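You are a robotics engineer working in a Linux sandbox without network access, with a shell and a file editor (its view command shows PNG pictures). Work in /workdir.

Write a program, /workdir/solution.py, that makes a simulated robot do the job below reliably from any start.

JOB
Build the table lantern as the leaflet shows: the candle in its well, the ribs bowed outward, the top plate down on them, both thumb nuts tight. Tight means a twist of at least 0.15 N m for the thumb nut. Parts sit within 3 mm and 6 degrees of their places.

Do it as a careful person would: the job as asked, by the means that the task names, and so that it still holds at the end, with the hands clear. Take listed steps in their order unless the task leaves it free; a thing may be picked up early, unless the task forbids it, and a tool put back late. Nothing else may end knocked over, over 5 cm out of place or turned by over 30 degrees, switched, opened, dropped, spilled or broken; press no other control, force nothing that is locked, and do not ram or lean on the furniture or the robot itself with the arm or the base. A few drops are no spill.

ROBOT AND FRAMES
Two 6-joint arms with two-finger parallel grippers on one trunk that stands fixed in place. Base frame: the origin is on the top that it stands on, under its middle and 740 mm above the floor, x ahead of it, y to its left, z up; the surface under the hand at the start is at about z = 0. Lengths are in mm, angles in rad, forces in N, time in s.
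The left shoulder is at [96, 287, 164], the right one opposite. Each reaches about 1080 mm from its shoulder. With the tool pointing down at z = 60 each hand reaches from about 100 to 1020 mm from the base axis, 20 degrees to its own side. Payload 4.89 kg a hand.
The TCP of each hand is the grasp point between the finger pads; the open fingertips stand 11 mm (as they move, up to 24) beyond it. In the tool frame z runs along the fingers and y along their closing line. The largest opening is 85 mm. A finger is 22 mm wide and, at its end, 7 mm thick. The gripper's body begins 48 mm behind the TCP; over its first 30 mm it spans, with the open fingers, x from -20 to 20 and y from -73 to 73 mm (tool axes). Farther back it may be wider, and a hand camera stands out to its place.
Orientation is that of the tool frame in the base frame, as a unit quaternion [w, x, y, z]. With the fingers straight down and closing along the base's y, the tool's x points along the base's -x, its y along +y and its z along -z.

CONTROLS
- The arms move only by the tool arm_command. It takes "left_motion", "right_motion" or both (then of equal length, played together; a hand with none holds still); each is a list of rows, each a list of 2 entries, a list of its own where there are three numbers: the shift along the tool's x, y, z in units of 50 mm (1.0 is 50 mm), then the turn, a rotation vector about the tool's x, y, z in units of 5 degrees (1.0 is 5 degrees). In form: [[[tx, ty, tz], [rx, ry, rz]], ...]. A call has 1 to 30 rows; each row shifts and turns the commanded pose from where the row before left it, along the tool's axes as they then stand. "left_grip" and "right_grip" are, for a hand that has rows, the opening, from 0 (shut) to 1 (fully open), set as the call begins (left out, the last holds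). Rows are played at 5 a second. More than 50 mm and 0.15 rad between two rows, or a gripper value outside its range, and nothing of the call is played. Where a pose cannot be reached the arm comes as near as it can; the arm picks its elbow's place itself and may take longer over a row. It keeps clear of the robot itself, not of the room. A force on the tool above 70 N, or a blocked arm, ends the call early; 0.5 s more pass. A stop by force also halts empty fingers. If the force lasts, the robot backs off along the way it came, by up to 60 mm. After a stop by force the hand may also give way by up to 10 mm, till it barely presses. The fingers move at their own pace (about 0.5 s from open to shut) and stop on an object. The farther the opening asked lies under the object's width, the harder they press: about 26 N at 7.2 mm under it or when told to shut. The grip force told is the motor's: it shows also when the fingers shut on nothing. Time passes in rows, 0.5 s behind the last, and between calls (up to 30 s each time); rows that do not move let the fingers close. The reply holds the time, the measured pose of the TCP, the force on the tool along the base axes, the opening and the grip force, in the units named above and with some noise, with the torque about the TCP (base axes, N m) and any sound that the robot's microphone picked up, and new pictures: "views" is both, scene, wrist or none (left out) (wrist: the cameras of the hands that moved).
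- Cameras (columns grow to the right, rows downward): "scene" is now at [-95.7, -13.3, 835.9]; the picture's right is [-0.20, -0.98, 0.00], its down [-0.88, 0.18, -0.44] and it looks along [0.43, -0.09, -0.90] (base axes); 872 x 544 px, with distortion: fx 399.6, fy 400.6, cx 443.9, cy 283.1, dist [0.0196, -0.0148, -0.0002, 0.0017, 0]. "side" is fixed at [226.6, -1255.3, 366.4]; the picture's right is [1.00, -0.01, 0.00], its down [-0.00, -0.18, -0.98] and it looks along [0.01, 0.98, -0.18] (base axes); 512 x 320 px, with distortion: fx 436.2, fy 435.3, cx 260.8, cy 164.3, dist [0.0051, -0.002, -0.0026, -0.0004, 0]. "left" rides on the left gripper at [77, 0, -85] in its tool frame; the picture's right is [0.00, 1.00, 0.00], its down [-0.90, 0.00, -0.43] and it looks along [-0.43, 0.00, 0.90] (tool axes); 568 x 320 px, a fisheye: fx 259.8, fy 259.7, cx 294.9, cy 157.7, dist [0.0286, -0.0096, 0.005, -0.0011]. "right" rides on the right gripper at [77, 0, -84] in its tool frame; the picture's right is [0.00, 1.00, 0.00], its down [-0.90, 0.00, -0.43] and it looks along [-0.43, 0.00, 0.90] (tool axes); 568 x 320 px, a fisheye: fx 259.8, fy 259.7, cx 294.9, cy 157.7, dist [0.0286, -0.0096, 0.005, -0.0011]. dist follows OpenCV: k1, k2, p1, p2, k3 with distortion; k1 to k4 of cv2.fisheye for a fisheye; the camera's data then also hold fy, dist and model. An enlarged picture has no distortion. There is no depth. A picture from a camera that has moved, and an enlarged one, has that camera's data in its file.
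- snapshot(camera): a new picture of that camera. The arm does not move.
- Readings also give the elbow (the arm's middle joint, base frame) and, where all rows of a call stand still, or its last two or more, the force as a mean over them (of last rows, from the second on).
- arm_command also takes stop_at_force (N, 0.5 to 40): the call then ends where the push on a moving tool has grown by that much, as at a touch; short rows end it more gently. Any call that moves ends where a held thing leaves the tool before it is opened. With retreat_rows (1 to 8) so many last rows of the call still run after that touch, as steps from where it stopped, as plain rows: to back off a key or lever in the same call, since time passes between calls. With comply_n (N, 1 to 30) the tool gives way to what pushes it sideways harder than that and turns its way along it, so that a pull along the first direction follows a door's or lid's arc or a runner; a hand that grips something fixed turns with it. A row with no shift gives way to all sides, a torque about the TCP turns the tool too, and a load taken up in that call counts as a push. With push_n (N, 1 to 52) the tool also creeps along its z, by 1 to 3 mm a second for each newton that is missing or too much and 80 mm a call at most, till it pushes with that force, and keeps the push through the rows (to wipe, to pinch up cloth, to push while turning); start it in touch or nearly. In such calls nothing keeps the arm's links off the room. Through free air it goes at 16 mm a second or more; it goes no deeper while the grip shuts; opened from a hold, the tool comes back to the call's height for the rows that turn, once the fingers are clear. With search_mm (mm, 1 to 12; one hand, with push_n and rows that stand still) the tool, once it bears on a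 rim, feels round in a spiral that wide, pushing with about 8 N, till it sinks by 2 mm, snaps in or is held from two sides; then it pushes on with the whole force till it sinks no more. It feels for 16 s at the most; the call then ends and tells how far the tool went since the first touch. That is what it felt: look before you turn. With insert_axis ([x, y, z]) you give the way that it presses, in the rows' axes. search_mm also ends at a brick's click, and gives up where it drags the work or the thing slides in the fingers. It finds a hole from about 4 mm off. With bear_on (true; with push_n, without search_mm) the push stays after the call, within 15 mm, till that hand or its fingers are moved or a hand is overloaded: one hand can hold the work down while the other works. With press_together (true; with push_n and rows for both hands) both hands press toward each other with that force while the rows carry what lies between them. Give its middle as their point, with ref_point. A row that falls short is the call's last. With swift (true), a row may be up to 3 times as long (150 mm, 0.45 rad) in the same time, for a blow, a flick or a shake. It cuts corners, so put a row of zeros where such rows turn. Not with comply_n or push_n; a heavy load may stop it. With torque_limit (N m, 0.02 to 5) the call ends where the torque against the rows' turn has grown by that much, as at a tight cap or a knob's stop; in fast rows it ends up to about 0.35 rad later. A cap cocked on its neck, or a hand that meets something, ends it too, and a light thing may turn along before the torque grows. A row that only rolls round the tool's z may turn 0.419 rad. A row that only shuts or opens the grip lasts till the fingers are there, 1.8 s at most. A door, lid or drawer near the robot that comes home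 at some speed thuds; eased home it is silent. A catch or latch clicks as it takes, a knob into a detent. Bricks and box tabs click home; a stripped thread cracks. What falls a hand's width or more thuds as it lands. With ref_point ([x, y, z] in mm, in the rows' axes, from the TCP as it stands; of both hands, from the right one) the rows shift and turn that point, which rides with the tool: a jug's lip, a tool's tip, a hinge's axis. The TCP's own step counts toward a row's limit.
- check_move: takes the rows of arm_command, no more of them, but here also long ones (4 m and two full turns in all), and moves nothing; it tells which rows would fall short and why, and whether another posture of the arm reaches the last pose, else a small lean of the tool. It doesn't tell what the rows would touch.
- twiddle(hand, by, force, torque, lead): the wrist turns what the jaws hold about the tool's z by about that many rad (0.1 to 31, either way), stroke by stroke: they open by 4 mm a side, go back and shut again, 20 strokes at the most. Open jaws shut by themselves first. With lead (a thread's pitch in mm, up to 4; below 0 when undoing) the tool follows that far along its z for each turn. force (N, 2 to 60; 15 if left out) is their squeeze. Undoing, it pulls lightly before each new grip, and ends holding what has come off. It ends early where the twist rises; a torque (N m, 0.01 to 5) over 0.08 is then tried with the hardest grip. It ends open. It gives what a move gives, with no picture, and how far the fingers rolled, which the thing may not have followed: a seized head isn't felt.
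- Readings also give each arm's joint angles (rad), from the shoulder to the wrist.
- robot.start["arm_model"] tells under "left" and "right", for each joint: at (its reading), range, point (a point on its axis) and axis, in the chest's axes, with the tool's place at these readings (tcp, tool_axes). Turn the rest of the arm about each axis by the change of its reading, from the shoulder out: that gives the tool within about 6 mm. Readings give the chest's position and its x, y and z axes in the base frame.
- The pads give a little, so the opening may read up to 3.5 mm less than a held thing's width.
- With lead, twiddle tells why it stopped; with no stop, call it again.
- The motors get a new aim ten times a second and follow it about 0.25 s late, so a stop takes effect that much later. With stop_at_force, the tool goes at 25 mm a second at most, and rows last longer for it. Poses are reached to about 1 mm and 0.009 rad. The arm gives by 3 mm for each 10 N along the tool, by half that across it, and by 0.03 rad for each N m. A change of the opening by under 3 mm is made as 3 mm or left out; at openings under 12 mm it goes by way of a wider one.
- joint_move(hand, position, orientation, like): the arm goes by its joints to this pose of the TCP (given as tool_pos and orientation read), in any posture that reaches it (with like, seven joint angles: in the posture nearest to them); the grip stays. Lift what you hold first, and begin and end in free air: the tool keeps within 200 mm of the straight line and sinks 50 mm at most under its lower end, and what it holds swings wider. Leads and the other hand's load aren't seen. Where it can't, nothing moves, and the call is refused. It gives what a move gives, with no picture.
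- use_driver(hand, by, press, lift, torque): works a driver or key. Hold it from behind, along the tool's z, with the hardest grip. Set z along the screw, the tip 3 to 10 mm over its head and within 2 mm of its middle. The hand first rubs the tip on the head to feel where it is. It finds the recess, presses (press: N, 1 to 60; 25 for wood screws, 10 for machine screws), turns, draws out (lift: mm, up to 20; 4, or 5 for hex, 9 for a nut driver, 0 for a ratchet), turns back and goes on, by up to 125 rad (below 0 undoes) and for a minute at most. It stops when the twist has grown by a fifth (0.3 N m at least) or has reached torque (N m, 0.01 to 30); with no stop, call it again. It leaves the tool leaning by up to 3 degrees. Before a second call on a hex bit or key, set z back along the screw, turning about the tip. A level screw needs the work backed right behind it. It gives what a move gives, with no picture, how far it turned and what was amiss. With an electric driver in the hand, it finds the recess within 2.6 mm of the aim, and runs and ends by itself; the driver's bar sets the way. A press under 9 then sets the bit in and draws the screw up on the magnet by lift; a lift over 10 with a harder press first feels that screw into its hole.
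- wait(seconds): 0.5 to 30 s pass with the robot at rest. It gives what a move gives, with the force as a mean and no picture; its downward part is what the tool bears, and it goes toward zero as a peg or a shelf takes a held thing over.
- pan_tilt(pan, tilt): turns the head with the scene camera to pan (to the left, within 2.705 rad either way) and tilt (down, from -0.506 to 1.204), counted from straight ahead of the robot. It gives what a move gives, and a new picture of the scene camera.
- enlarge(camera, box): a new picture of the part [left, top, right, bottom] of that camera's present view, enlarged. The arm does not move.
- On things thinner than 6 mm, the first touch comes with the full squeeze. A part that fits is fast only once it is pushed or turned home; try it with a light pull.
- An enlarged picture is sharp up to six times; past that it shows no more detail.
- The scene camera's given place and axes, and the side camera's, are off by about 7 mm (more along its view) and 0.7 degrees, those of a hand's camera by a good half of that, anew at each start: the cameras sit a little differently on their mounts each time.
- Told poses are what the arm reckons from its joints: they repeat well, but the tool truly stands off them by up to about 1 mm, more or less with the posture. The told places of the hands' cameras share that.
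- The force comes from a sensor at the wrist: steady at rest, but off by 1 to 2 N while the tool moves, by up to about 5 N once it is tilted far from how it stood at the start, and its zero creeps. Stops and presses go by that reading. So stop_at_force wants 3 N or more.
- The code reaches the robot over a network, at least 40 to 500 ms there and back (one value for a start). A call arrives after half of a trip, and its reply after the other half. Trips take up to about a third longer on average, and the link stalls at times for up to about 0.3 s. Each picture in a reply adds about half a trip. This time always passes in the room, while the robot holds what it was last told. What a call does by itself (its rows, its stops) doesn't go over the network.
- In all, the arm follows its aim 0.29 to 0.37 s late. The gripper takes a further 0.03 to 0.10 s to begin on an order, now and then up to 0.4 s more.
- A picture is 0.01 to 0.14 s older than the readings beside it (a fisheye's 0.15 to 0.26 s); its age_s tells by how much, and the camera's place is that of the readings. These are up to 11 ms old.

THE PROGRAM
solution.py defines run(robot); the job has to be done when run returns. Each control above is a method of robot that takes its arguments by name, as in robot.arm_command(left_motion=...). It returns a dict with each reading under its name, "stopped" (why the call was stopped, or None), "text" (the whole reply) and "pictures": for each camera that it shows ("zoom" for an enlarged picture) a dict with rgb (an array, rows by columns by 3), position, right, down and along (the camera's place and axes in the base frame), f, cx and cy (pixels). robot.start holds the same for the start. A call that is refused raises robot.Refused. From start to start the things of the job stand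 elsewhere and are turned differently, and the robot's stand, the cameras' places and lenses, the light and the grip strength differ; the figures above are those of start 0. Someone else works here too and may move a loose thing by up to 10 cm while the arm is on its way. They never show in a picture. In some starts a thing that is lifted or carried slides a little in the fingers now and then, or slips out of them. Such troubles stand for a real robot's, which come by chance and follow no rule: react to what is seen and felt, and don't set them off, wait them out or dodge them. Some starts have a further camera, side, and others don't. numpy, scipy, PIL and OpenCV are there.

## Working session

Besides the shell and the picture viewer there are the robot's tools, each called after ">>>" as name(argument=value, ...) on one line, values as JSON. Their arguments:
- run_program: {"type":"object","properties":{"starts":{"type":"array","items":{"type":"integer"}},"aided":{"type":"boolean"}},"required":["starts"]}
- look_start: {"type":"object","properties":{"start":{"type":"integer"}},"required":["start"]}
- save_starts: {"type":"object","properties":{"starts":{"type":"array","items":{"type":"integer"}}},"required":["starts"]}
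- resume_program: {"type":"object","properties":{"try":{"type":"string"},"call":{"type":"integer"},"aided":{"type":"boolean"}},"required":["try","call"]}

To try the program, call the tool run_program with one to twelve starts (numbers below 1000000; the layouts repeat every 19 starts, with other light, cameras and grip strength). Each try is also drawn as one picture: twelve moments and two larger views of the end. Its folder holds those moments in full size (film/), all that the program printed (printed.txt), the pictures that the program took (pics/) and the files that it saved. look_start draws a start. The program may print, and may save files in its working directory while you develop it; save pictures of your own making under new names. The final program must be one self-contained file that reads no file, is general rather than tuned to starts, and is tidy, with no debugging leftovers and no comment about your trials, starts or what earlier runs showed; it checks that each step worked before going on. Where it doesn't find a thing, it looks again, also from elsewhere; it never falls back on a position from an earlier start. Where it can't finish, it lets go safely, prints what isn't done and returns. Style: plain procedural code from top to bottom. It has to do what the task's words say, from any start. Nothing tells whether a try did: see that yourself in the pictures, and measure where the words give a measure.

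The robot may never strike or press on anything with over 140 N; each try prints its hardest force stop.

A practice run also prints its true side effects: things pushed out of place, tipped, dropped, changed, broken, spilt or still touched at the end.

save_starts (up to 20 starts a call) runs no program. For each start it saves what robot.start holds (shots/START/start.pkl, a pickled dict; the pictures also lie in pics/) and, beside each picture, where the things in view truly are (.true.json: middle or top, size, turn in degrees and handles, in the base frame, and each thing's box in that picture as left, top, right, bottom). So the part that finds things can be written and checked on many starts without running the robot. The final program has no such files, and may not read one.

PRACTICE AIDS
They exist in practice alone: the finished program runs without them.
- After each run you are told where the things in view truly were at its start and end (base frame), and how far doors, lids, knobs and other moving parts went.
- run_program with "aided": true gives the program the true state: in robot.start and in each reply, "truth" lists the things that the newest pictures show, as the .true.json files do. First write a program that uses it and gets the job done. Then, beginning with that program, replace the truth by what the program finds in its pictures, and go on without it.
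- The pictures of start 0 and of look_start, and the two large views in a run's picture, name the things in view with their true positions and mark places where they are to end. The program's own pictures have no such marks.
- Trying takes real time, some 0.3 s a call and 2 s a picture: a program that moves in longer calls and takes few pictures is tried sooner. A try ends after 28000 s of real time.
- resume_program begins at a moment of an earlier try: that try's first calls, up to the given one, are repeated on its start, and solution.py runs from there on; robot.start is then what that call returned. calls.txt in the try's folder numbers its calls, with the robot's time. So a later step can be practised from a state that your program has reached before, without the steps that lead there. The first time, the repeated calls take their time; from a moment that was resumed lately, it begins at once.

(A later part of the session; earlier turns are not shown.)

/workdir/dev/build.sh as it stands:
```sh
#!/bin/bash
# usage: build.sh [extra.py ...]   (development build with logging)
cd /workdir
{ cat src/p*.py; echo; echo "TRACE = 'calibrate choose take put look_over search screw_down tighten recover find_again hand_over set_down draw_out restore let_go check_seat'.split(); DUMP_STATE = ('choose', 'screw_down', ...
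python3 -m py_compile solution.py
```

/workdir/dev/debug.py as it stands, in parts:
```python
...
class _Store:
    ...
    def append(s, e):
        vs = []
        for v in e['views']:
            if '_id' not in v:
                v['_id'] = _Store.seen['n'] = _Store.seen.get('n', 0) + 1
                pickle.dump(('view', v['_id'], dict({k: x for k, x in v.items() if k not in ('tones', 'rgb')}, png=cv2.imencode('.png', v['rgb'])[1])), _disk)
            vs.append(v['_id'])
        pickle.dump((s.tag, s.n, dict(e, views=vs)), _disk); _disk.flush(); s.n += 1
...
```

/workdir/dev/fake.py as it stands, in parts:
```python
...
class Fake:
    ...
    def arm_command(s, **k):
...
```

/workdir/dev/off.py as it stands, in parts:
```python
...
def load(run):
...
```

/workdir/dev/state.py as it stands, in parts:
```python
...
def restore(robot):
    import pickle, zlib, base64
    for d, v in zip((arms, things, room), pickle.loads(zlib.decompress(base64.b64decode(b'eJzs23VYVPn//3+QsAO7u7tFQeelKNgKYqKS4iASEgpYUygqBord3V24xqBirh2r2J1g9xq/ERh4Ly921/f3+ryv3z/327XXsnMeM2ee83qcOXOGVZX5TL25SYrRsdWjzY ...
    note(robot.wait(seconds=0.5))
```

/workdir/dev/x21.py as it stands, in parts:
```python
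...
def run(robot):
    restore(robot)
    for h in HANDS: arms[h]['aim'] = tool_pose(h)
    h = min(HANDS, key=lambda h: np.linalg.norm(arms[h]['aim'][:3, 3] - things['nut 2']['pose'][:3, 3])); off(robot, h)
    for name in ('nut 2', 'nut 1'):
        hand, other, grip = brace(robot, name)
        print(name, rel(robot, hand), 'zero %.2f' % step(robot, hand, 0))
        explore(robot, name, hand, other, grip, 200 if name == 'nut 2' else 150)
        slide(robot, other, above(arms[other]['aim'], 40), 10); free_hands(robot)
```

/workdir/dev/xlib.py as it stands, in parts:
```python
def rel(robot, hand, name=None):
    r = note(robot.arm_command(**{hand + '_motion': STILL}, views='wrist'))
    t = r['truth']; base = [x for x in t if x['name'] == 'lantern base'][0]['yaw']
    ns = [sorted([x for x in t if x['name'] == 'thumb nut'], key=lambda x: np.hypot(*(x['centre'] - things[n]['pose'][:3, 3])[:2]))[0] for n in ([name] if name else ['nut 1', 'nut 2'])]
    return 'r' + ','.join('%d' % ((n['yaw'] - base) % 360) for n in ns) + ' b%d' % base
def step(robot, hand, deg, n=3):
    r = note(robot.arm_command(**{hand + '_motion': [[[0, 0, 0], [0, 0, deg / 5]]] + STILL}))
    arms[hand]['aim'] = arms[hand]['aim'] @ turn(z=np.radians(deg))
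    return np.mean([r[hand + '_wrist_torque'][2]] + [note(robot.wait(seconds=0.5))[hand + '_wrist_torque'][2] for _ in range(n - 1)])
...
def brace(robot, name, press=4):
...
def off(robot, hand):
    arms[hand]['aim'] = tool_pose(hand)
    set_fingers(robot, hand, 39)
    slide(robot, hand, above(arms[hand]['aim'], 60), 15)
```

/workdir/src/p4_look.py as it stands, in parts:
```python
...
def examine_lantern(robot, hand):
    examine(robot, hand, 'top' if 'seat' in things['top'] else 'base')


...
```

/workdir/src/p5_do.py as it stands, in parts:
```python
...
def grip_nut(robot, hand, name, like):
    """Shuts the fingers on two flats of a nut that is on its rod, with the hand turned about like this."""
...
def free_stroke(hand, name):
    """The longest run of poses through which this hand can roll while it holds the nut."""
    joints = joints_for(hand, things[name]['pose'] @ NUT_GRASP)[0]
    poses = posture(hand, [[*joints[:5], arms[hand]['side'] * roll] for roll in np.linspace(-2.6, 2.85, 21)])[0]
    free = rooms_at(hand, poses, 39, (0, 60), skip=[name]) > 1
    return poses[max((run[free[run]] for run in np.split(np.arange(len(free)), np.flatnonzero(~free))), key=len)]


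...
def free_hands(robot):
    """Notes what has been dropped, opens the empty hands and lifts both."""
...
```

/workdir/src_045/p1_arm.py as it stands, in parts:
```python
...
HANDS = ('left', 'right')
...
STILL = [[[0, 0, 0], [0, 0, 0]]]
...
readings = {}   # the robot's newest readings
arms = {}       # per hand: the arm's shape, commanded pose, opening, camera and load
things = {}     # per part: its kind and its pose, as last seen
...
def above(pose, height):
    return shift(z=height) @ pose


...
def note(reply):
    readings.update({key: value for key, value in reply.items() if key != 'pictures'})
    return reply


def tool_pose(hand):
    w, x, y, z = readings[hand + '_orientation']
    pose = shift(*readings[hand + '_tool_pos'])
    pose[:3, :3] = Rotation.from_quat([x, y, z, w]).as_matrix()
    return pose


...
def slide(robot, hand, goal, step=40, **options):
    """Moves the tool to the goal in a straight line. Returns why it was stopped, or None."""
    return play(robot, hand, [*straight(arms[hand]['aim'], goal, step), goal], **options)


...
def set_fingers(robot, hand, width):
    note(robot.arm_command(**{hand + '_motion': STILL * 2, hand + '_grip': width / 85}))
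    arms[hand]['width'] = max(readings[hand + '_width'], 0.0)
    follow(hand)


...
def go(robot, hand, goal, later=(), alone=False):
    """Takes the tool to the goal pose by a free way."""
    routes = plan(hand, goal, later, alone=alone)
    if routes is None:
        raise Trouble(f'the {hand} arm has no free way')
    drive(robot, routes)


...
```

```bash
cd /workdir; python3 - <<'E'
import pickle,glob,numpy as np
L=pickle.load(open(glob.glob('runs/056*')[0]+'/log.pkl','rb'))
ks=sorted(L['truth']); t=L['truth'][ks[5]]
for x in t:
    if x['name'] in ('thumb nut','top plate'): print(x)
E
ls runs/056_start159; head -c 2500 runs/056_start159/printed.txt; cat dev/x20.py
```

```text
{'name': 'top plate', 'centre': [272.0, 79.0, 162.0], 'size': [152.0, 132.0, 48.0], 'yaw': -34.0, 'tilt': 0, 'foot_top_z': [138.0, 186.0]}
{'name': 'thumb nut', 'centre': [228.0, 110.0, 151.0], 'size': [26.0, 26.0, 15.0], 'yaw': 164.0, 'tilt': 0, 'foot_top_z': [144.0, 159.0]}
{'name': 'thumb nut', 'centre': [317.0, 49.0, 152.0], 'size': [26.0, 26.0, 15.0], 'yaw': 48.0, 'tilt': 0, 'foot_top_z': [144.0, 159.0]}
calls.txt
film
film.png
log.pkl
log.stream
log.txt
pics
printed.txt
solution.py
nut 2 r197,82 b-34 zero 0.04
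r81 78:0.05 74:0.09 70:0.04 66:0.04 62:0.05 58:0.05 54:0.06 50:0.06 46:0.05 42:0.15 42:0.24 42:0.22
    bear side 0.32 0.18 0.25 r198,42 b-36 [2.3, 0.7, 9.5]
    nut side 0.29 0.14 0.24 r197,41 b-36 [2.8, 1.0, 9.6]
    nut tilt 0.33 0.14 0.25 r198,42 b-37 [2.5, 1.1, 9.3]
    nut up/down 0.31 0.18 0.25 r197,41 b-37 [2.8, 1.3, 9.3]
    bear more 0.30 0.06 0.10 r197,37 b-37 [3.0, 0.2, 10.1]
33:0.09 29:0.28 29:0.24 30:0.22
    nut side 0.26 0.19 0.26 r197,29 b-38 [1.9, 1.7, 9.8]
    nut tilt 0.27 0.14 0.25 r198,30 b-39 [2.8, 0.2, 9.6]
    nut up/down 0.28 0.17 0.28 r198,29 b-39 [2.9, 0.4, 9.4]
    bear more 0.27 0.09 0.06 r198,25 b-39 [3.0, 0.5, 9.4]
21:0.08 17:0.11 13:0.04 9:0.07 5:0.06 2:0.08 1:0.19 0:0.21
    nut tilt 0.31 0.16 0.24 r199,0 b-41 [2.6, 0.4, 9.7]
    nut up/down 0.31 0.22 0.25 r198,0 b-41 [2.7, 1.0, 9.8]
    bear more 0.31 0.05 0.14 r198,355 b-42 [3.4, -0.2, 9.7]
355:0.26 355:0.21
    nut up/down 0.34 0.20 0.27 r198,355 b-43 [3.2, 0.5, 9.9]
    bear more 0.34 0.12 0.25 r198,354 b-43 [2.9, 0.4, 9.9]
    bear less 0.33 0.25 0.26 r198,354 b-44 [2.0, -0.1, 9.4]
    bear side 0.34 0.13 0.23 r199,351 b-44 [1.8, 1.8, 9.1]
351:0.21 352:0.20
    bear more 0.32 0.25 0.27 r199,351 b-45 [3.0, 2.9, 9.3]
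    bear less 0.31 0.24 0.27 r199,351 b-45 [2.5, 0.1, 9.0]
    bear side 0.34 0.22 0.28 r199,351 b-46 [3.6, 2.4, 9.6]
    nut side 0.33 0.18 0.27 r199,351 b-47 [3.4, 1.0, 9.8]
    nut tilt 0.33 0.18 0.25 r198,351 b-47 [3.2, 0.2, 9.2]
    nut up/down 0.34 0.21 0.27 r199,351 b-48 [3.1, 0.5, 9.5]

nut 1 r199,353 b-48 zero 0.05
r199 195:0.09 191:0.08 190:0.30 189:0.28
    bear side 0.33 0.21 0.28 r189,353 b-48 [0.8, -5.1, 14.3]
    nut side 0.35 0.21 0.27 r189,353 b-48 [0.4, -4.6, 14.4]
    nut tilt 0.34 0.15 0.29 r189,353 b-48 [0.9, -4.5, 14.1]
    nut up/down 0.35 0.23 0.26 r190,354 b-49 [0.6, -4.2, 14.8]
    bear more 0.33 0.06 0.13 r186,354 b-49 [-0.1, -2.2, 15.7]
    bear less 0.15 0.11 0.35 r182,355 b-49 [-0.8, -2.8, 14.4]
182:0.24 181:0.22
    nut side 0.35 0.21 0.27 r181,355 b-49 [1.0, -3.8, 14.2]
    nut tilt 0.32 0.23 0.27 r182,356 b-50 [1.2, -3.9, 14.8]
    nut up/down 0.33 0.26 0.24 r182,356 b-50 [0.9, -3.8, 14.9]
    bear more 0.35 0.10 0.30 r180,355 b-50 [2.7, -3.7, 15.4]
    bear less 0.34 0.18 0.28 r180,355 b-50 [-0.6, -2.7, 14.9]
    bear side 0.35 0.26 0.28 r181,356 b-51 [1.5, -5.4, 14.6]


def run(robot):
    get_ready(robot); persist(robot, survey)
    def state():
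        t = readings['truth']; b = [x for x in t if x['name'] == 'lantern base'][0]
        ax = np.array([np.cos(np.radians(b['yaw'])), np.sin(np.radians(b['yaw']))])
        return {'AB'[int((np.array(n['centre'][:2]) - b['centre'][:2]) @ ax > 0)]: (int((n['yaw'] - b['yaw']) % 360), n['foot_top_z'][0]) for n in t if n['name'] == 'thumb nut' and n['centre'][2] > 140}
    def one(robot, whim, left):
        install(robot, whim, 'nut'); return len(loose('nut')) < left
    for left in (2, 1): persist(robot, one, left)
    note(robot.wait(seconds=0.5)); note(robot.arm_command(left_motion=STILL, views='scene')); a = state()
    def down(robot, whim, name): screw_down(robot, whim, name); return True
    for name in ('nut 1', 'nut 2'): persist(robot, down, name)
    note(robot.arm_command(left_motion=STILL, views='scene')); b = state()
    print('put', a, 'down', b, 'diff', {k: (b[k][0] - a[k][0] + 180) % 360 - 180 for k in a})
```

```bash
cd /workdir; cat dev/t32.py; python3 dev/t32.py 044 046 2>&1 | head -70
```

```text
import sys,pickle,glob,numpy as np,re
pool={}
for d in sorted(sum([glob.glob(f'/workdir/runs/{r}*') for r in sys.argv[1:]],[])):
    try: L=pickle.load(open(d+'/log.pkl','rb'))
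    except Exception as e: continue
    if not L.get('truth'): continue
    log=open(d+'/log.txt').read().split('\n')
    sd=[int(l.split()[0]) for l in log if ' screw_down' in l]
    if not sd: continue
    hist={'A':[], 'B':[]}
    for k in sorted(L['truth']):
        t=L['truth'][k]; base=[x for x in t if 'base' in x['name']]; nuts=[x for x in t if x['name']=='thumb nut']
        if not base or k<sd[0]-3: continue
        b=base[0]; ax=np.array([np.cos(np.radians(b['yaw'])),np.sin(np.radians(b['yaw']))])
        for i,n in enumerate(nuts):
            u=(np.array(n['centre'][:2])-b['centre'][:2])@ax
            if 150<n['centre'][2]<157 and abs(abs(u)-54)<3:
                hist['AB'[int(u>0)]].append((k,(n['yaw']-b['yaw'])%360,n['centre'][2],*n['foot_top_z']))
    out=[]
    for r,h in hist.items():
        if not h: continue
        h=np.array(h); th=np.r_[0,np.cumsum((-np.diff(h[:,1])+22)%360-22)]; dz=th/360*.8
        lo=np.maximum(h[:,2]-8,h[:,3]-.5)+dz; hi=np.minimum(h[:,2]-7,h[:,3]+.5)+dz
        e=th<2050
        out.append('%s total %4d z0 early [%.2f %.2f] late [%.2f %.2f]'%(r,th[-1],lo[e].max(),hi[e].min(),lo[~e].max(initial=0),hi[~e].min(initial=999)))
    print(d[-12:],' | '.join(out))
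044_start143 A total 2115 z0 early [148.52 148.69] late [148.20 148.64] | B total 2203 z0 early [148.66 148.83] late [148.66 148.89]
044_start144 A total 2115 z0 early [148.55 148.55] late [148.20 148.69] | B total 2216 z0 early [148.69 148.86] late [148.69 148.90]
044_start145 A total 2112 z0 early [148.51 148.68] late [148.20 148.67] | B total 2202 z0 early [148.72 148.72] late [148.72 148.87]
044_start146 A total 2110 z0 early [148.51 148.67] late [148.19 148.67] | B total 2189 z0 early [148.71 148.87] late [148.71 148.86]
044_start147 A total 2132 z0 early [148.54 148.54] late [148.24 148.70] | B total 2203 z0 early [148.72 148.88] late [148.72 148.87]
044_start150 A total 2158 z0 early [148.53 148.53] late [148.30 148.70] | B total 2192 z0 early [148.68 148.84] late [148.68 148.81]
044_start162 A total 2120 z0 early [148.54 148.54] late [148.21 148.68] | B total 2200 z0 early [148.72 148.72] late [148.72 148.89]
044_start163 A total 2095 z0 early [148.54 148.54] late [148.66 148.63] | B total 2217 z0 early [148.69 148.85] late [148.69 148.89]
044_start164 A total 2090 z0 early [148.52 148.68] late [148.14 148.64] | B total 2220 z0 early [148.67 148.83] late [148.67 148.91]
044_start165 A total 2129 z0 early [148.54 148.54] late [148.23 148.68] | B total 2203 z0 early [148.70 148.87] late [148.70 148.87]
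044_start166 A total 2098 z0 early [148.54 148.54] late [148.16 148.65] | B total 2203 z0 early [148.71 148.88] late [148.71 148.89]
046_start152 A total 2129 z0 early [148.51 148.68] late [148.23 148.68] | B total 2205 z0 early [148.67 148.83] late [148.67 148.84]
046_start153 A total 2101 z0 early [148.54 148.54] late [148.17 148.65] | B total 2217 z0 early [148.68 148.85] late [148.68 148.89]
046_start154 A total 2125 z0 early [148.53 148.53] late [148.23 148.69] | B total 2170 z0 early [148.68 148.84] late [148.68 148.81]
046_start158 A total 2102 z0 early [148.55 148.55] late [148.18 148.66] | B total 2203 z0 early [148.70 148.86] late [148.69 148.87]
046_start159 A total 2129 z0 early [148.56 148.56] late [148.23 148.69] | B total 2187 z0 early [148.68 148.85] late [148.68 148.83]
046_start171 A total 2140 z0 early [148.52 148.52] late [148.26 148.68] | B total 2217 z0 early [148.72 148.88] late [148.72 148.88]
046_start172 A total 2100 z0 early [148.54 148.54] late [148.17 148.66] | B total 2216 z0 early [148.68 148.85] late [148.68 148.90]
```

```bash
cd /workdir; cat dev/t31.py; python3 dev/t31.py 044 046 2>&1 | head -60; cat runs/055_start17*/printed.txt
```

```text
import sys,pickle,glob,numpy as np,re
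for d in sorted(sum([glob.glob(f'/workdir/runs/{r}*') for r in sys.argv[1:]],[])):
    try: L=pickle.load(open(d+'/log.pkl','rb'))
    except Exception as e: continue
    if not L.get('truth'): continue
    log=open(d+'/log.txt').read().split('\n')
    sd=[int(l.split()[0]) for l in log if ' screw_down' in l]; ti=[int(l.split()[0]) for l in log if ' tighten' in l]
    if not sd or not ti: continue
    hist={'A':[], 'B':[]}; idx={}
    for k in sorted(L['truth']):
        t=L['truth'][k]; base=[x for x in t if 'base' in x['name']]; nuts=[x for x in t if x['name']=='thumb nut']
        if not base: continue
        b=base[0]; ax=np.array([np.cos(np.radians(b['yaw'])),np.sin(np.radians(b['yaw']))])
        for i,n in enumerate(nuts):
            u=(np.array(n['centre'][:2])-b['centre'][:2])@ax
            if 150<n['centre'][2]<157 and abs(abs(u)-54)<3:
                hist['AB'[int(u>0)]].append((k,(n['yaw']-b['yaw'])%360,n['centre'][2]))
                if len(nuts)==2: idx['AB'[int(u>0)]]=i
    out=[]
    for r,h in hist.items():
        first=min(k for k,_,z in h if z<155.5)
        put=[y for k,y,z in h if k<=sd[0]]
        down=[y for k,y,z in h if k<=ti[0]][-1]
        out.append('%s nut%d put@%d turn@%d put %s down %+d end %+d'%(r,idx[r],h[0][0],first,sorted(set(int(p) for p in put)),(down-put[-1]+180)%360-180,(h[-1][1]-put[-1]+180)%360-180))
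    print(d[-8:],' | '.join(out))
start143 A nut0 put@286 turn@390 put [91] down +73 end +45 | B nut1 put@315 turn@336 put [180] down -41 end -43
start144 A nut0 put@425 turn@439 put [0] down +48 end +45 | B nut1 put@398 turn@502 put [300, 301] down -45 end -56
start145 A nut1 put@421 turn@434 put [359] down +45 end +48 | B nut0 put@376 turn@507 put [179] down -30 end -42
start146 A nut1 put@298 turn@313 put [60] down +50 end +50 | B nut0 put@272 turn@385 put [31] down -30 end -29
start147 A nut0 put@331 turn@344 put [89] down +44 end +28 | B nut1 put@287 turn@406 put [150] down -34 end -43
start150 A nut1 put@314 turn@327 put [359] down +39 end +2 | B nut0 put@269 turn@395 put [120] down -5 end -32
start162 A nut1 put@278 turn@317 put [186] down +55 end +40 | B nut0 put@304 turn@371 put [58] down -42 end -40
start163 A nut1 put@298 turn@378 put [25] down +75 end +65 | B nut0 put@272 turn@322 put [60] down -42 end -57
start164 A nut1 put@339 turn@416 put [331] down +71 end +70 | B nut0 put@310 turn@361 put [241] down -49 end -60
start165 A nut1 put@313 turn@327 put [60] down +53 end +31 | B nut0 put@285 turn@389 put [0, 359] down -32 end -43
start166 A nut0 put@342 turn@424 put [30] down +66 end +62 | B nut1 put@287 turn@366 put [180] down -39 end -43
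start152 A nut1 put@625 turn@824 put [58, 59] down +39 end +31 | B nut0 put@809 turn@891 put [330] down -21 end -45
start153 A nut0 put@681 turn@765 put [31] down +66 end +59 | B nut1 put@509 turn@705 put [60, 61] down -40 end -57
start154 A nut1 put@529 turn@542 put [239] down +39 end +35 | B nut0 put@473 turn@615 put [179] down -3 end -10
start158 A nut0 put@557 turn@635 put [216] down +63 end +58 | B nut1 put@411 turn@577 put [333] down -33 end -43
start159 A nut0 put@459 turn@570 put [150] down +48 end +31 | B nut1 put@555 turn@635 put [29] down -15 end -27
start171 A nut0 put@365 turn@551 put [300, 301] down +22 end +20 | B nut1 put@474 turn@498 put [300, 301] down -36 end -57
start172 A nut0 put@460 turn@540 put [120] down +62 end +60 | B nut1 put@377 turn@483 put [330] down -44 end -56
the base is not where it was
the base is not where it was
the base is not where it was
the base is not where it was
the base is not where it was
the base is not where it was
put {'B': (122, 149.0), 'A': (121, 149.0)} down {'B': (129, 144.0), 'A': (121, 144.0)} diff {'B': 7, 'A': 0}
the base is not where it was
the base is not where it was
the base is not where it was
the base is not where it was
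the base is not where it was
the base is not where it was
the base is not where it was
the base is not where it was
the base is not where it was
the base is not where it was
put {'A': (180, 149.0), 'B': (269, 149.0)} down {'A': (180, 144.0), 'B': (269, 144.0)} diff {'A': 0, 'B': 0}
put {'B': (0, 149.0), 'A': (358, 149.0)} down {'B': (15, 144.0), 'A': (10, 144.0)} diff {'B': 15, 'A': 12}
```

```bash
cd /workdir; cat dev/mkstate.py; grep -n "FIRST_CALL" dev/state.py | cut -c1-100; sed -n 1,3p runs/056_start159/calls.txt | cut -c1-200; grep -n "def \|^[A-Z_]* *=" src/p3_see.py src/p4_look.py | cut -c1-170
```

```text
# usage: mkstate.py RUN [CALL]  -> dev/state.py with the program's state at that call (default: the end)
import sys, pickle, zlib, base64, glob, numpy as np
L = pickle.load(open(glob.glob(f'/workdir/runs/{sys.argv[1]}*')[0] + '/log.pkl', 'rb'))
print('states at', list(L['states']), 'end', L['calls'])
call = int(sys.argv[2]) if len(sys.argv) > 2 else L['calls']
st = L['states'][call][:3] if call != L['calls'] else (L['arms'], L['things'], L['room'])
for a in st[0].values(): a['lens'] = dict(a['lens'], rgb=np.zeros((320, 568, 3), np.uint8))
open('/workdir/dev/state.py', 'w').write(f'''
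FIRST_CALL = {call}
def restore(robot):
    import pickle, zlib, base64
    for d, v in zip((arms, things, room), pickle.loads(zlib.decompress(base64.b64decode({base64.b64encode(zlib.compress(pickle.dumps(st)))!r})))): d.update(v)
    note(robot.wait(seconds=0.5))
''')
2:FIRST_CALL = 672
1 1.7 s arm_command
2 3.5 s arm_command
3 3.5 s snapshot
src/p3_see.py:3:def camera_pose(picture):
src/p3_see.py:9:def present_view(hand):
src/p3_see.py:18:def as_view(picture, hand):
src/p3_see.py:26:def snapshot(robot, hand):
src/p3_see.py:30:def close_up(robot, hand, points):
src/p3_see.py:43:def eye_of(view):
src/p3_see.py:47:def project(view, points, eye=None):
src/p3_see.py:59:def in_picture(view, pixels, margin=2):
src/p3_see.py:63:def hidden(view, points, balls, margin, own_boxes=14):
src/p3_see.py:79:def sample(image, pixels):
src/p3_see.py:84:def table_colour(view):
src/p3_see.py:96:def ramp(values, low, high):
src/p3_see.py:100:def colour_class(view, name):
src/p3_see.py:119:def in_sight(view, points):
src/p3_see.py:123:def share_of(views, name, points):
src/p3_see.py:129:def ground(area, cell, z):
src/p3_see.py:135:def clear_of(view, balls):
src/p3_see.py:144:def leaflets(lowest):
src/p3_see.py:150:def from_above(views, name, area, cell, levels, balls=NO_BALLS):
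src/p3_see.py:167:def consensus(views, name, area, cell, levels, balls, doubt=0.0):
src/p3_see.py:177:def nudge(six):
src/p3_see.py:181:def find_edges(view, eye, edges, pose, balls, reach):
src/p3_see.py:210:def fit_edges(views, kind, guess, slack, reach, balls=NO_BALLS, pivot=np.eye(4), mount_slack=None):
src/p3_see.py:217:    def moved(change):
src/p3_see.py:220:    def misses(change):
src/p3_see.py:248:TABLE = (-40, 800, -660, 800)
src/p3_see.py:251:def patch(inside, size, cell=2.0):
src/p3_see.py:257:def hexagon_radius(x, y):
src/p3_see.py:261:def ring(low, high, radius=np.hypot):
src/p3_see.py:265:def rib_slice(z, low, high):
src/p3_see.py:272:PATTERNS = {
src/p3_see.py:285:def best_matches(maps, terms, yaws, area, cell, count, spacing):
src/p3_see.py:307:def table_round(point=(0, 0), reach=2000):
src/p3_see.py:313:def spot(views, kind, count, height):
src/p3_see.py:321:def map_room(views):
src/p3_see.py:345:def rib_points(across, aside):
src/p3_see.py:350:TRAITS = {
src/p3_see.py:361:def sift(views, name, area, cell, height):
src/p3_see.py:374:    def rate(places, turns):
src/p3_see.py:406:def distinct(features, spacing, count):
src/p4_look.py:3:LIKELY = {'base': 1.0, 'top': 1.3, 'rib': 1.0, 'candle': 1.4, 'nut': 1.4}   # a find's pattern score plus twice its edge share
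src/p4_look.py:4:SURE = {'base': 0.45, 'top': 0.45, 'rib': 0.4, 'candle': 0.4, 'nut': 0.5}   # the share of edges that confirms it from close by
src/p4_look.py:5:LOOKOUTS = [(300, 300), (300, -300), (130, 230), (480, 330), (300, 480), (170, 0), (450, -330), (420, 0), (150, -250)]
src/p4_look.py:8:def get_ready(robot):
src/p4_look.py:26:def viewpoint(point, height, yaw, aside):
src/p4_look.py:32:def look_over(robot, point, height, earlier=()):
src/p4_look.py:55:def first_looks(robot):
src/p4_look.py:70:def confirm(views, kind, pose):
src/p4_look.py:87:def search(robot, kind, count, views, height=0.0):
src/p4_look.py:102:def points_of(kind, pose):
src/p4_look.py:106:def calibrate(robot, hand, views):
src/p4_look.py:136:def with_rods(views, base):
src/p4_look.py:142:def with_handle(views, top):
src/p4_look.py:148:def survey(robot, whim):
src/p4_look.py:169:def screens(*names):
src/p4_look.py:174:def measure(robot, hand, name, slack, reach, pivot=np.eye(4)):
src/p4_look.py:188:def examine(robot, hand, name):
src/p4_look.py:205:def carry_along(name):
src/p4_look.py:213:def examine_lantern(robot, hand):
src/p4_look.py:217:def holds(hand):
src/p4_look.py:222:def check_load(robot, hand):
src/p4_look.py:235:    def fit(pose, slack, reach):
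src/p4_look.py:255:def look_round(robot, point, height, size=None):
src/p4_look.py:265:def make_out(views, name, rough):
src/p4_look.py:286:def at_rest(kind, pose, drop=2):
src/p4_look.py:297:def find_part(robot, name):
src/p4_look.py:316:def find_again(robot, name):
```

```bash
cd /workdir; cat > dev/x22.py <<'E'

def num(robot, hand, name): return int(rel(robot, hand, name).split()[0][1:])
def pressed_turn(robot, hand, name, grip, deg, push):
    grip_nut(robot, hand, name, grip); set_fingers(robot, hand, 30)
    slide(robot, hand, above(arms[hand]['aim'], -9), 1.5, stop_at_force=3)
    set_fingers(robot, hand, 0)
    z0 = readings[hand + '_tool_pos'][2]
    r = note(robot.arm_command(**{hand + '_motion': STILL * 8}, push_n=push))
    f0 = r[hand + '_ft_force'][2]; z1 = r[hand + '_tool_pos'][2]
    r = note(robot.arm_command(**{hand + '_motion': STILL * 6 + [[[0, 0, 0], [0, 0, 1]]] * int(deg / 5) + STILL * 2}, push_n=push))
    print('   pressed z %.1f %.1f F %.0f %.0f T %.2f w %.1f' % (z0, z1, f0, r[hand + '_ft_force'][2], r[hand + '_wrist_torque'][2], r[hand + '_width']), rel(robot, hand), r['stopped'], [l for l in r['text'].split('\n') if not l.startswith(('left', 'right', 'chest', 'head', 'clock'))])
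    arms[hand]['aim'] = tool_pose(hand)
    slide(robot, hand, above(arms[hand]['aim'], 1))
    off(robot, hand); examine_lantern(robot, hand)
def run(robot):
    restore(robot)
    for h in HANDS: arms[h]['aim'] = tool_pose(h)
    for name in ('nut 2', 'nut 1'):
        hand, other, grip = brace(robot, name)
        print(name, rel(robot, hand), 'zero %.2f' % step(robot, hand, 0))
        for k in range(6):
            grip_nut(robot, hand, name, grip); line = []
            for j in range(4):
                t = step(robot, hand, 3, 2); line.append('%d:%.2f' % (num(robot, hand, name), t))
            print(*line); off(robot, hand); examine_lantern(robot, hand)
            pressed_turn(robot, hand, name, grip, 30, 45)
        slide(robot, other, above(arms[other]['aim'], 40), 10); free_hands(robot)
E
python3 dev/mkstate.py 046_start159 682; dev/build.sh dev/state.py dev/xlib.py dev/x22.py
```

```text
states at [39, 52, 102, 108, 128, 133, 154, 171, 186, 200, 226, 253, 279, 305, 332, 357, 382, 411, 423, 439, 465, 477, 495, 512, 516, 520, 535, 561, 618, 682, 699, 721] end 743
```

>>> resume_program(try="046_start159", call=682, aided=true)

```text
start 159: the program ran to its end; ended at 1342 s after 7 calls; force stops 0; side effects: none; picture: runs/057_start159/film.png
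truly, at the start (base frame, mm): lantern base middle [272.0, 78.0, 78.0], turned -34.0 degrees; electric candle middle [563.0, 390.0, 35.0], turned -177.0 degrees; lantern rib middle [320.0, 226.0, 75.0], turned 90.0 degrees; lantern rib middle [365.0, 226.0, 75.0], turned 90.0 degrees; lantern rib middle [410.0, 226.0, 75.0], turned 90.0 degrees; lantern rib middle [320.0, -127.0, 75.0], turned -90.0 degrees; lantern rib middle [365.0, -127.0, 75.0], turned -90.0 degrees; lantern rib middle [410.0, -127.0, 75.0], turned -90.0 degrees; top plate middle [464.0, -337.0, 24.0], turned -52.0 degrees; thumb nut middle [358.0, 322.0, 8.0], turned 111.0 degrees; thumb nut middle [420.0, 328.0, 8.0], turned 50.0 degrees; leaflet middle [605.0, 56.0, 133.0], turned -87.0 degrees; axle cap middle [390.0, -470.0, 9.0], turned -90.0 degrees
truly, at the end (base frame, mm): lantern base middle [273.0, 80.0, 78.0], turned -34.0 degrees; electric candle middle [273.0, 80.0, 41.0], turned 128.0 degrees; lantern rib middle [304.0, 125.0, 75.0], turned 56.0 degrees; lantern rib middle [249.0, 128.0, 75.0], turned 116.0 degrees; lantern rib middle [327.0, 76.0, 75.0], turned -4.0 degrees; lantern rib middle [242.0, 35.0, 75.0], turned -124.0 degrees; lantern rib middle [219.0, 83.0, 75.0], turned 176.0 degrees; lantern rib middle [297.0, 30.0, 75.0], turned -64.0 degrees; top plate middle [273.0, 79.0, 162.0], turned -34.0 degrees; thumb nut middle [228.0, 110.0, 151.0], turned 164.0 degrees; thumb nut middle [318.0, 49.0, 151.0], turned -20.0 degrees; leaflet middle [605.0, 56.0, 133.0], turned -87.0 degrees
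<run_path>.Trouble: the right arm has no free way
```

```bash
cd /workdir; cat runs/057_start159/log.txt | cut -c1-250; grep -n "^ *68[0-9] \|^ *69[0-9] \|^ *70[0-9] " runs/046_start159/log.txt | cut -c1-200 | head -30
```

```text
 682    0 restore 
 689 1342 fit#0 top 0.85 (272.4 79.1 137.8|145.8 t0.1) [ 0.96  0.35 -0.27] [-0.06  0.02 -0.09]
Traceback (most recent call last):
  File "solution.py", line 2095, in run
    try: _run(_Robot(robot))
  File "solution.py", line 1967, in run
    hand, other, grip = brace(robot, name)
  File "solution.py", line 1941, in brace
    go(robot, other, above(rest, 25), alone=True)
<run_path>.Trouble: the right arm has no free way

 689 1342 end; real 16 cpu 6 MB 132
513: 682 1324  fit#205 top 0.82 (273.4 78.9 138.0|145.9 t0.1) [-0.22  0.51  0.08] [ 0.02 -0.05  0.39]
514: 682 1324 tighten  0 nut 1
515: 688 1342  fit#206 top 0.98 (273.0 79.0 137.7|145.7 t0.0) [ 0.39  0.18 -0.28] [ 0.01 -0.01 -0.13]
516: 690 1348  play right {'stop_at_force': 5} (339.8 102.9 168.9|-0.1 t42.9) short [-0.21  0.01 15.15] F [-0.3, 1.1, 1.0] w 0.0 stopped in row 12 (right hand): the force on the tool changed by as muc
517: 692 1350  fit#207 nut 0.93 (228.6 109.7 144.4|43.7 t0.0) [0.43 0.08 0.39] [0.01 0.01 1.68]
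518: 692 1350  fit#208 nut 0.91 (228.6 109.7 144.4|43.9 t0.0) [0.43 0.01 0.39] [ 0.03  0.02 -8.14]
519: 692 1350  fit#209 nut 0.92 (228.6 109.7 144.4|73.5 t0.0) [ 0.42 -0.07  0.4 ] [ 0.02  0.   11.44]
520: 696 1355  twiddle {'hand': 'left', 'by': 1.5, 'lead': 0.8, 'torque': 0.24, 'force': 60} [228.6, 110.3, 173.6] roll 1.025 F [1.5, -1.1, 0.4] [-0.2, 0.1, 11.3] T 0.02 0.1 fingers rolled: 0.611|stro
521: 699 1374 tighten  0 nut 2
522: 705 1386  fit#210 top 0.83 (274.1 79.4 137.9|146.0 t0.1) [-0.61 -0.59  0.12] [-0.01 -0.06  0.25]
523: 707 1392  play left {'stop_at_force': 5} (278.3 150.9 168.8|-90.1 t42.6) short [ 1.18 -0.34 15.33] F [0.1, -1.4, 1.3] w 0.0 stopped in row 12 (left hand): the force on the tool changed by as much
524: 709 1394  fit#211 nut 0.86 (318.7 49.5 144.3|42.0 t0.0) [0.06 0.25 0.21] [0.01 0.02 1.96]
525: 709 1394  fit#212 nut 0.88 (318.7 49.5 144.3|42.3 t0.0) [0.1  0.24 0.2 ] [ 0.02  0.02 -7.79]
526: 709 1394  fit#213 nut 0.62 (318.9 49.3 144.8|57.1 t0.0) [ 0.15 -0.02  0.69] [ 0.02 -0.03 -2.94]
```

```bash
cd /workdir; sed -i 's/^FIRST_CALL = 682/FIRST_CALL = 672/' dev/state.py; python3 - <<'E'
s=open('dev/x22.py').read()
s=s.replace("    for name in ('nut 2', 'nut 1'):","    h = min(HANDS, key=lambda h: np.linalg.norm(arms[h]['aim'][:3, 3] - things['nut 2']['pose'][:3, 3])); off(robot, h)\n    for name in ('nut 2', 'nut 1'):")
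open('dev/x22.py','w').write(s)
E
dev/build.sh dev/state.py dev/xlib.py dev/x22.py
```

```text
(no output)
```

>>> resume_program(try="046_start159", call=672, aided=true)

```text
start 159: the program ran to its end; ended at 1490 s after 130 calls; force stops 0; side effects: none; picture: runs/058_start159/film.png
truly, at the start (base frame, mm): lantern base middle [272.0, 78.0, 78.0], turned -34.0 degrees; electric candle middle [563.0, 390.0, 35.0], turned -177.0 degrees; lantern rib middle [320.0, 226.0, 75.0], turned 90.0 degrees; lantern rib middle [365.0, 226.0, 75.0], turned 90.0 degrees; lantern rib middle [410.0, 226.0, 75.0], turned 90.0 degrees; lantern rib middle [320.0, -127.0, 75.0], turned -90.0 degrees; lantern rib middle [365.0, -127.0, 75.0], turned -90.0 degrees; lantern rib middle [410.0, -127.0, 75.0], turned -90.0 degrees; top plate middle [464.0, -337.0, 24.0], turned -52.0 degrees; thumb nut middle [358.0, 322.0, 8.0], turned 111.0 degrees; thumb nut middle [420.0, 328.0, 8.0], turned 50.0 degrees; leaflet middle [605.0, 56.0, 133.0], turned -87.0 degrees; axle cap middle [390.0, -470.0, 9.0], turned -90.0 degrees
truly, at the end (base frame, mm): lantern base middle [287.0, 89.0, 78.0], turned -53.0 degrees; electric candle middle [287.0, 89.0, 41.0], turned 109.0 degrees; lantern rib middle [330.0, 122.0, 75.0], turned 37.0 degrees; lantern rib middle [280.0, 143.0, 75.0], turned 97.0 degrees; lantern rib middle [337.0, 68.0, 75.0], turned -23.0 degrees; lantern rib middle [243.0, 57.0, 75.0], turned -143.0 degrees; lantern rib middle [237.0, 111.0, 75.0], turned 157.0 degrees; lantern rib middle [293.0, 35.0, 75.0], turned -83.0 degrees; top plate middle [287.0, 89.0, 162.0], turned -53.0 degrees; thumb nut middle [254.0, 133.0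, 151.0], turned 146.0 degrees; thumb nut middle [319.0, 46.0, 151.0], turned -85.0 degrees; leaflet middle [605.0, 56.0, 133.0], turned -87.0 degrees
nut 2 r198,82 b-34 zero 0.03
79:0.07 75:0.07 73:0.05 70:0.03
   pressed z 168.0 167.8 F 44 45 T 0.41 w 25.0 r198,42 b-35 None []
39:0.08 36:0.04 33:0.04 30:0.06
   pressed z 167.4 167.6 F 46 44 T 0.46 w 25.0 r197,2 b-35 None []
1:0.11 358:0.08 358:0.11 357:0.10
   pressed z 167.8 167.6 F 47 45 T 0.43 w 25.0 r197,327 b-42 None []
329:0.13 329:0.12 328:0.12 328:0.12
<run_path>.Trouble: the top is not where it was
```

```bash
cd /workdir; grep -v "fit#" runs/058_start159/log.txt | cut -c1-220 | head -30; grep -n "def examine" -A28 src/p4_look.py | head -75
```

```text
 672    0 restore 
 684 1342 play right {'stop_at_force': 5} (209.3 47.2 168.5|-149.7 t43.0) short [ 0.33  0.58 14.75] F [2.3, 0.9, 1.4] w 0.0 stopped in row 12 (right hand): the force on the tool changed by as much as was asked; the comma
 712 1374 play left {'stop_at_force': 3} (316.9 48.8 167.5|110.5 t0.1) short [-0.08  0.15  3.29] F [1.1, -0.5, 1.2] w 30.4 stopped in row 6 (left hand): the force on the tool changed by as much as was asked; the commande
 744 1415 play left {'stop_at_force': 3} (318.2 47.3 167.0|100.6 t0.2) short [-0.45 -0.25  2.51] F [1.4, -0.7, 1.3] w 30.4 stopped in row 6 (left hand): the force on the tool changed by as much as was asked; the commande
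 776 1457 play left {'stop_at_force': 3} (318.3 46.7 167.3|119.2 t0.2) short [-0.08 -0.19  2.24] F [1.7, -0.6, 0.8] w 30.4 stopped in row 7 (left hand): the force on the tool changed by as much as was asked; the commande
Traceback (most recent call last):
  File "solution.py", line 2096, in run
    try: _run(_Robot(robot))
  File "solution.py", line 1974, in run
    print(*line); off(robot, hand); examine_lantern(robot, hand)
  File "solution.py", line 1235, in examine_lantern
    examine(robot, hand, 'top' if 'seat' in things['top'] else 'base')
  File "solution.py", line 1223, in examine
    raise Trouble(f'the {name} is not where it was')
<run_path>.Trouble: the top is not where it was

 802 1490 end; real 615 cpu 8 MB 131
188:def examine(robot, hand, name):
189-    """Brings the pose of a part up to date, and makes sure that it is still where it was."""
190-    thing = things[name]
191-    kind, before = thing['kind'], thing['pose']
192-    pivot = inverse(before) @ shift(*apply(before, MIDDLE[kind] * [1, 1, 0]))
193-    spin = 0 if kind == 'candle' and standing(before) else 0.1
194-    pose, sure = measure(robot, hand, name, [5, 5, 0.5, 0.003, 0.003, spin], 4, pivot)
195-    thing['lost'] = not sure
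196-    if sure:
197-        thing['pose'] = level(pose) if before[2, 2] > 0.9999 else pose
198-    distance, angle = apart(thing['pose'], before)
199-    if 'seat' in thing:
200-        carry_along(name)
201-    if not sure or distance > 8 or angle > 0.3:
202-        raise Trouble(f'the {name} is not where it was')
203-
204-
205-def carry_along(name):
206-    """Puts all parts of the lantern where they are by the pose of this one."""
207-    base = things[name]['pose'] @ inverse(things[name]['seat'])
208-    for thing in things.values():
209-        if 'seat' in thing:
210-            thing['pose'] = base @ thing['seat']
211-
212-
213:def examine_lantern(robot, hand):
214-    examine(robot, hand, 'top' if 'seat' in things['top'] else 'base')
215-
216-
217-def holds(hand):
218-    arm = arms[hand]
219-    return abs(readings[hand + '_width'] - grip_width(things[arm['load']]['kind'], inverse(arm['hold']))) < 4
220-
221-
222-def check_load(robot, hand):
223-    """Makes sure that the hand still holds its part, and measures how the part sits in the fingers,
224-    in which it may have slid. Returns the tool's pose as the picture tells it."""
225-    arm = arms[hand]
226-    name = arm['load']
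227-    kind = things[name]['kind']
228-    if not holds(hand):
229-        raise Trouble(f'the {name} is not in the fingers')
230-    guess = tool_pose(hand) @ arm['hold']
231-    view = close_up(robot, hand, np.vstack([points_of(kind, guess), points_of(kind, above(guess, -15))]))
232-    guess = view['tool'] @ arm['hold']
233-    pivot = inverse(arm['hold']) @ shift(z=8)
234-
235-    def fit(pose, slack, reach):
236-        return fit_edges([view], kind, pose, slack, reach, screens(name), pivot)[:2]
237-
238-    pose, share = fit(guess, [0.4, 0.4, 0.6, 0.01, 0.006, 0.01], 1.5)
239-    if share < 0.85:
240-        loose = [2, 0.5, 2, 0.01, 0.03, 0.01]
241-        slid = max((fit(above(guess, -drop), loose, 2) for drop in np.arange(-30, 46, 3)), key=lambda found: found[1])
```

View /workdir/runs/058_start159/film.png

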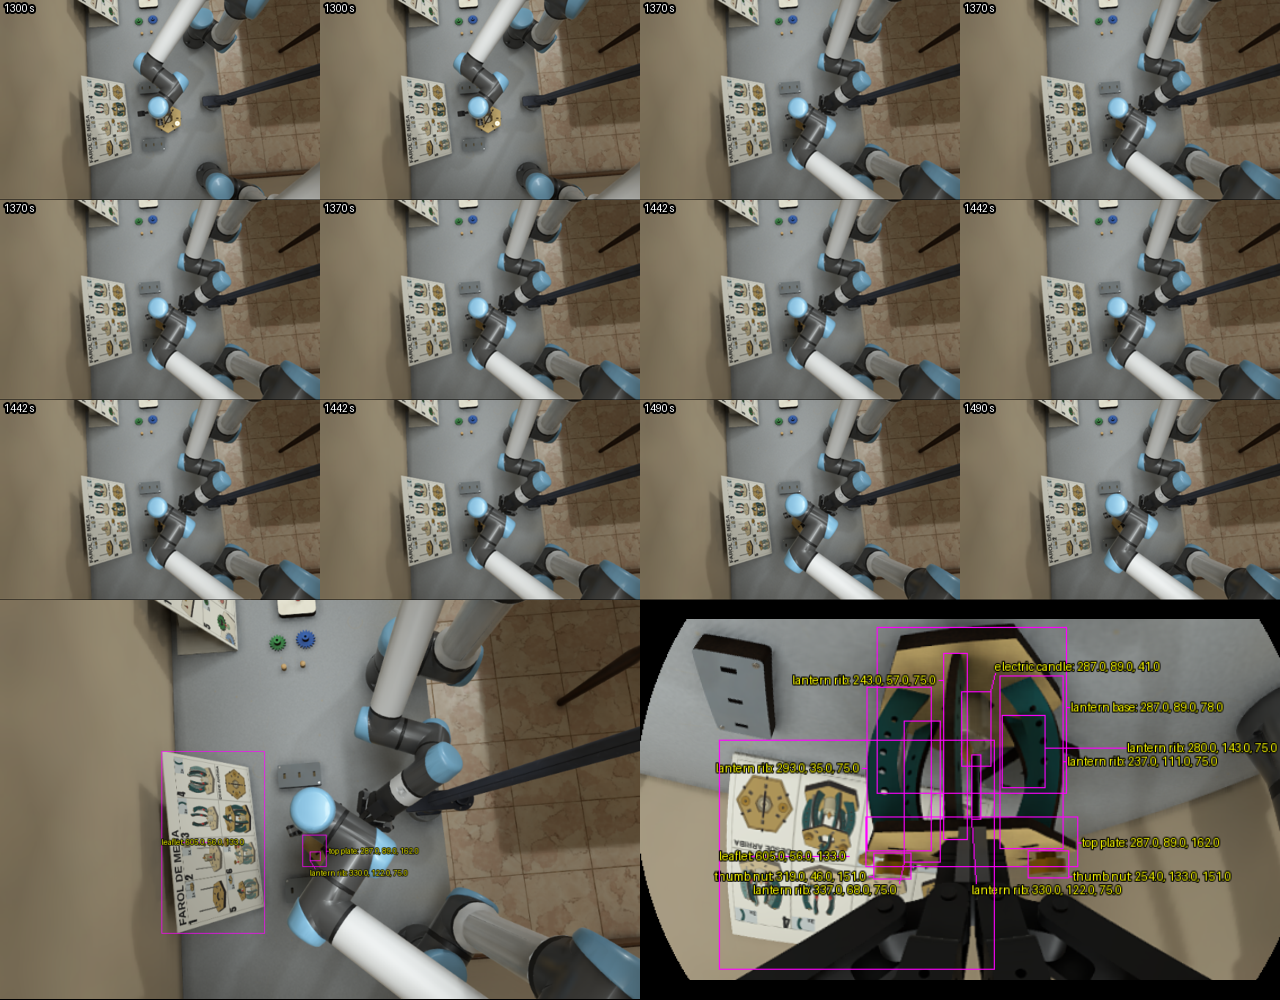

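```bash
cd /workdir; cat > dev/x23.py <<'E'

def num(robot, hand, name): return int(rel(robot, hand, name).split()[0][1:])
def pressed_turn(robot, hand, name, grip, deg, push, each=15):
    grip_nut(robot, hand, name, grip); set_fingers(robot, hand, 30)
    slide(robot, hand, above(arms[hand]['aim'], -9), 1.5, stop_at_force=3)
    set_fingers(robot, hand, 0)
    line = []
    for k in range(deg // each):
        r = note(robot.arm_command(**{hand + '_motion': STILL * (6 if k == 0 else 3) + [[[0, 0, 0], [0, 0, 1]]] * (each // 5)}, push_n=push, bear_on=True, views='wrist'))
        t = r['truth']; base = [x for x in t if x['name'] == 'lantern base'][0]['yaw']
        n = sorted([x for x in t if x['name'] == 'thumb nut'], key=lambda x: np.hypot(*(x['centre'] - things[name]['pose'][:3, 3])[:2]))[0]
        line.append('%d b%d z%d T%.2f F%.0f%s' % ((n['yaw'] - base) % 360, base, n['foot_top_z'][0], r[hand + '_wrist_torque'][2], r[hand + '_ft_force'][2], [l for l in r['text'].split('\n') if not l.startswith(('left', 'right', 'chest', 'head', 'clock', 'picture'))][:2] or ''))
    print(' | '.join(line)[:600])
    arms[hand]['aim'] = tool_pose(hand)
    slide(robot, hand, above(arms[hand]['aim'], 1))
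    off(robot, hand); examine_lantern(robot, hand)
def run(robot):
    restore(robot)
    for h in HANDS: arms[h]['aim'] = tool_pose(h)
    h = min(HANDS, key=lambda h: np.linalg.norm(arms[h]['aim'][:3, 3] - things['nut 2']['pose'][:3, 3])); off(robot, h)
    for name in ('nut 2', 'nut 1'):
        hand = h; stroke = free_stroke(hand, name); grip = stroke[len(stroke) // 3]
        go(robot, hand, above(grip, 60), [grip]); examine_lantern(robot, hand)
        print(name, rel(robot, hand))
        for k in range(4): pressed_turn(robot, hand, name, grip, 75, 50)
E
dev/build.sh dev/state.py dev/xlib.py dev/x23.py
```

```text
(no output)
```

>>> resume_program(try="046_start159", call=672, aided=true)

```text
start 159: the program ran to its end; ended at 1396 s after 51 calls; force stops 0; side effects: none; picture: runs/059_start159/film.png
truly, at the start (base frame, mm): lantern base middle [272.0, 78.0, 78.0], turned -34.0 degrees; electric candle middle [563.0, 390.0, 35.0], turned -177.0 degrees; lantern rib middle [320.0, 226.0, 75.0], turned 90.0 degrees; lantern rib middle [365.0, 226.0, 75.0], turned 90.0 degrees; lantern rib middle [410.0, 226.0, 75.0], turned 90.0 degrees; lantern rib middle [320.0, -127.0, 75.0], turned -90.0 degrees; lantern rib middle [365.0, -127.0, 75.0], turned -90.0 degrees; lantern rib middle [410.0, -127.0, 75.0], turned -90.0 degrees; top plate middle [464.0, -337.0, 24.0], turned -52.0 degrees; thumb nut middle [358.0, 322.0, 8.0], turned 111.0 degrees; thumb nut middle [420.0, 328.0, 8.0], turned 50.0 degrees; leaflet middle [605.0, 56.0, 133.0], turned -87.0 degrees; axle cap middle [390.0, -470.0, 9.0], turned -90.0 degrees
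truly, at the end (base frame, mm): lantern base middle [286.0, 94.0, 78.0], turned -49.0 degrees; electric candle middle [286.0, 94.0, 41.0], turned 113.0 degrees; lantern rib middle [327.0, 130.0, 75.0], turned 41.0 degrees; lantern rib middle [275.0, 148.0, 75.0], turned 101.0 degrees; lantern rib middle [337.0, 77.0, 75.0], turned -19.0 degrees; lantern rib middle [244.0, 59.0, 75.0], turned -139.0 degrees; lantern rib middle [234.0, 113.0, 75.0], turned 161.0 degrees; lantern rib middle [296.0, 41.0, 75.0], turned -79.0 degrees; top plate middle [285.0, 95.0, 162.0], turned -49.0 degrees; thumb nut middle [250.0, 135.0, 151.0], turned 149.0 degrees; thumb nut middle [321.0, 53.0, 151.0], turned -139.0 degrees; leaflet middle [605.0, 56.0, 133.0], turned -87.0 degrees
nut 2 r198,82 b-34
67 b-34 z144 T0.28 F49 | 53 b-34 z144 T0.53 F51 | 39 b-35 z144 T0.55 F50 | 24 b-35 z144 T0.58 F51 | 9 b-35 z144 T0.52 F50
353 b-35 z144 T0.50 F51 | 338 b-35 z144 T0.52 F50 | 323 b-35 z144 T0.51 F50 | 308 b-35 z144 T0.52 F50 | 293 b-35 z144 T0.38 F50
280 b-35 z144 T0.41 F50 | 270 b-35 z144 T0.63 F49 | 270 b-49 z144 T0.78 F49 | 270 b-49 z144 T0.54 F51 | 270 b-49 z144 T0.69 F50
<run_path>.Trouble: the top is not where it was
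```

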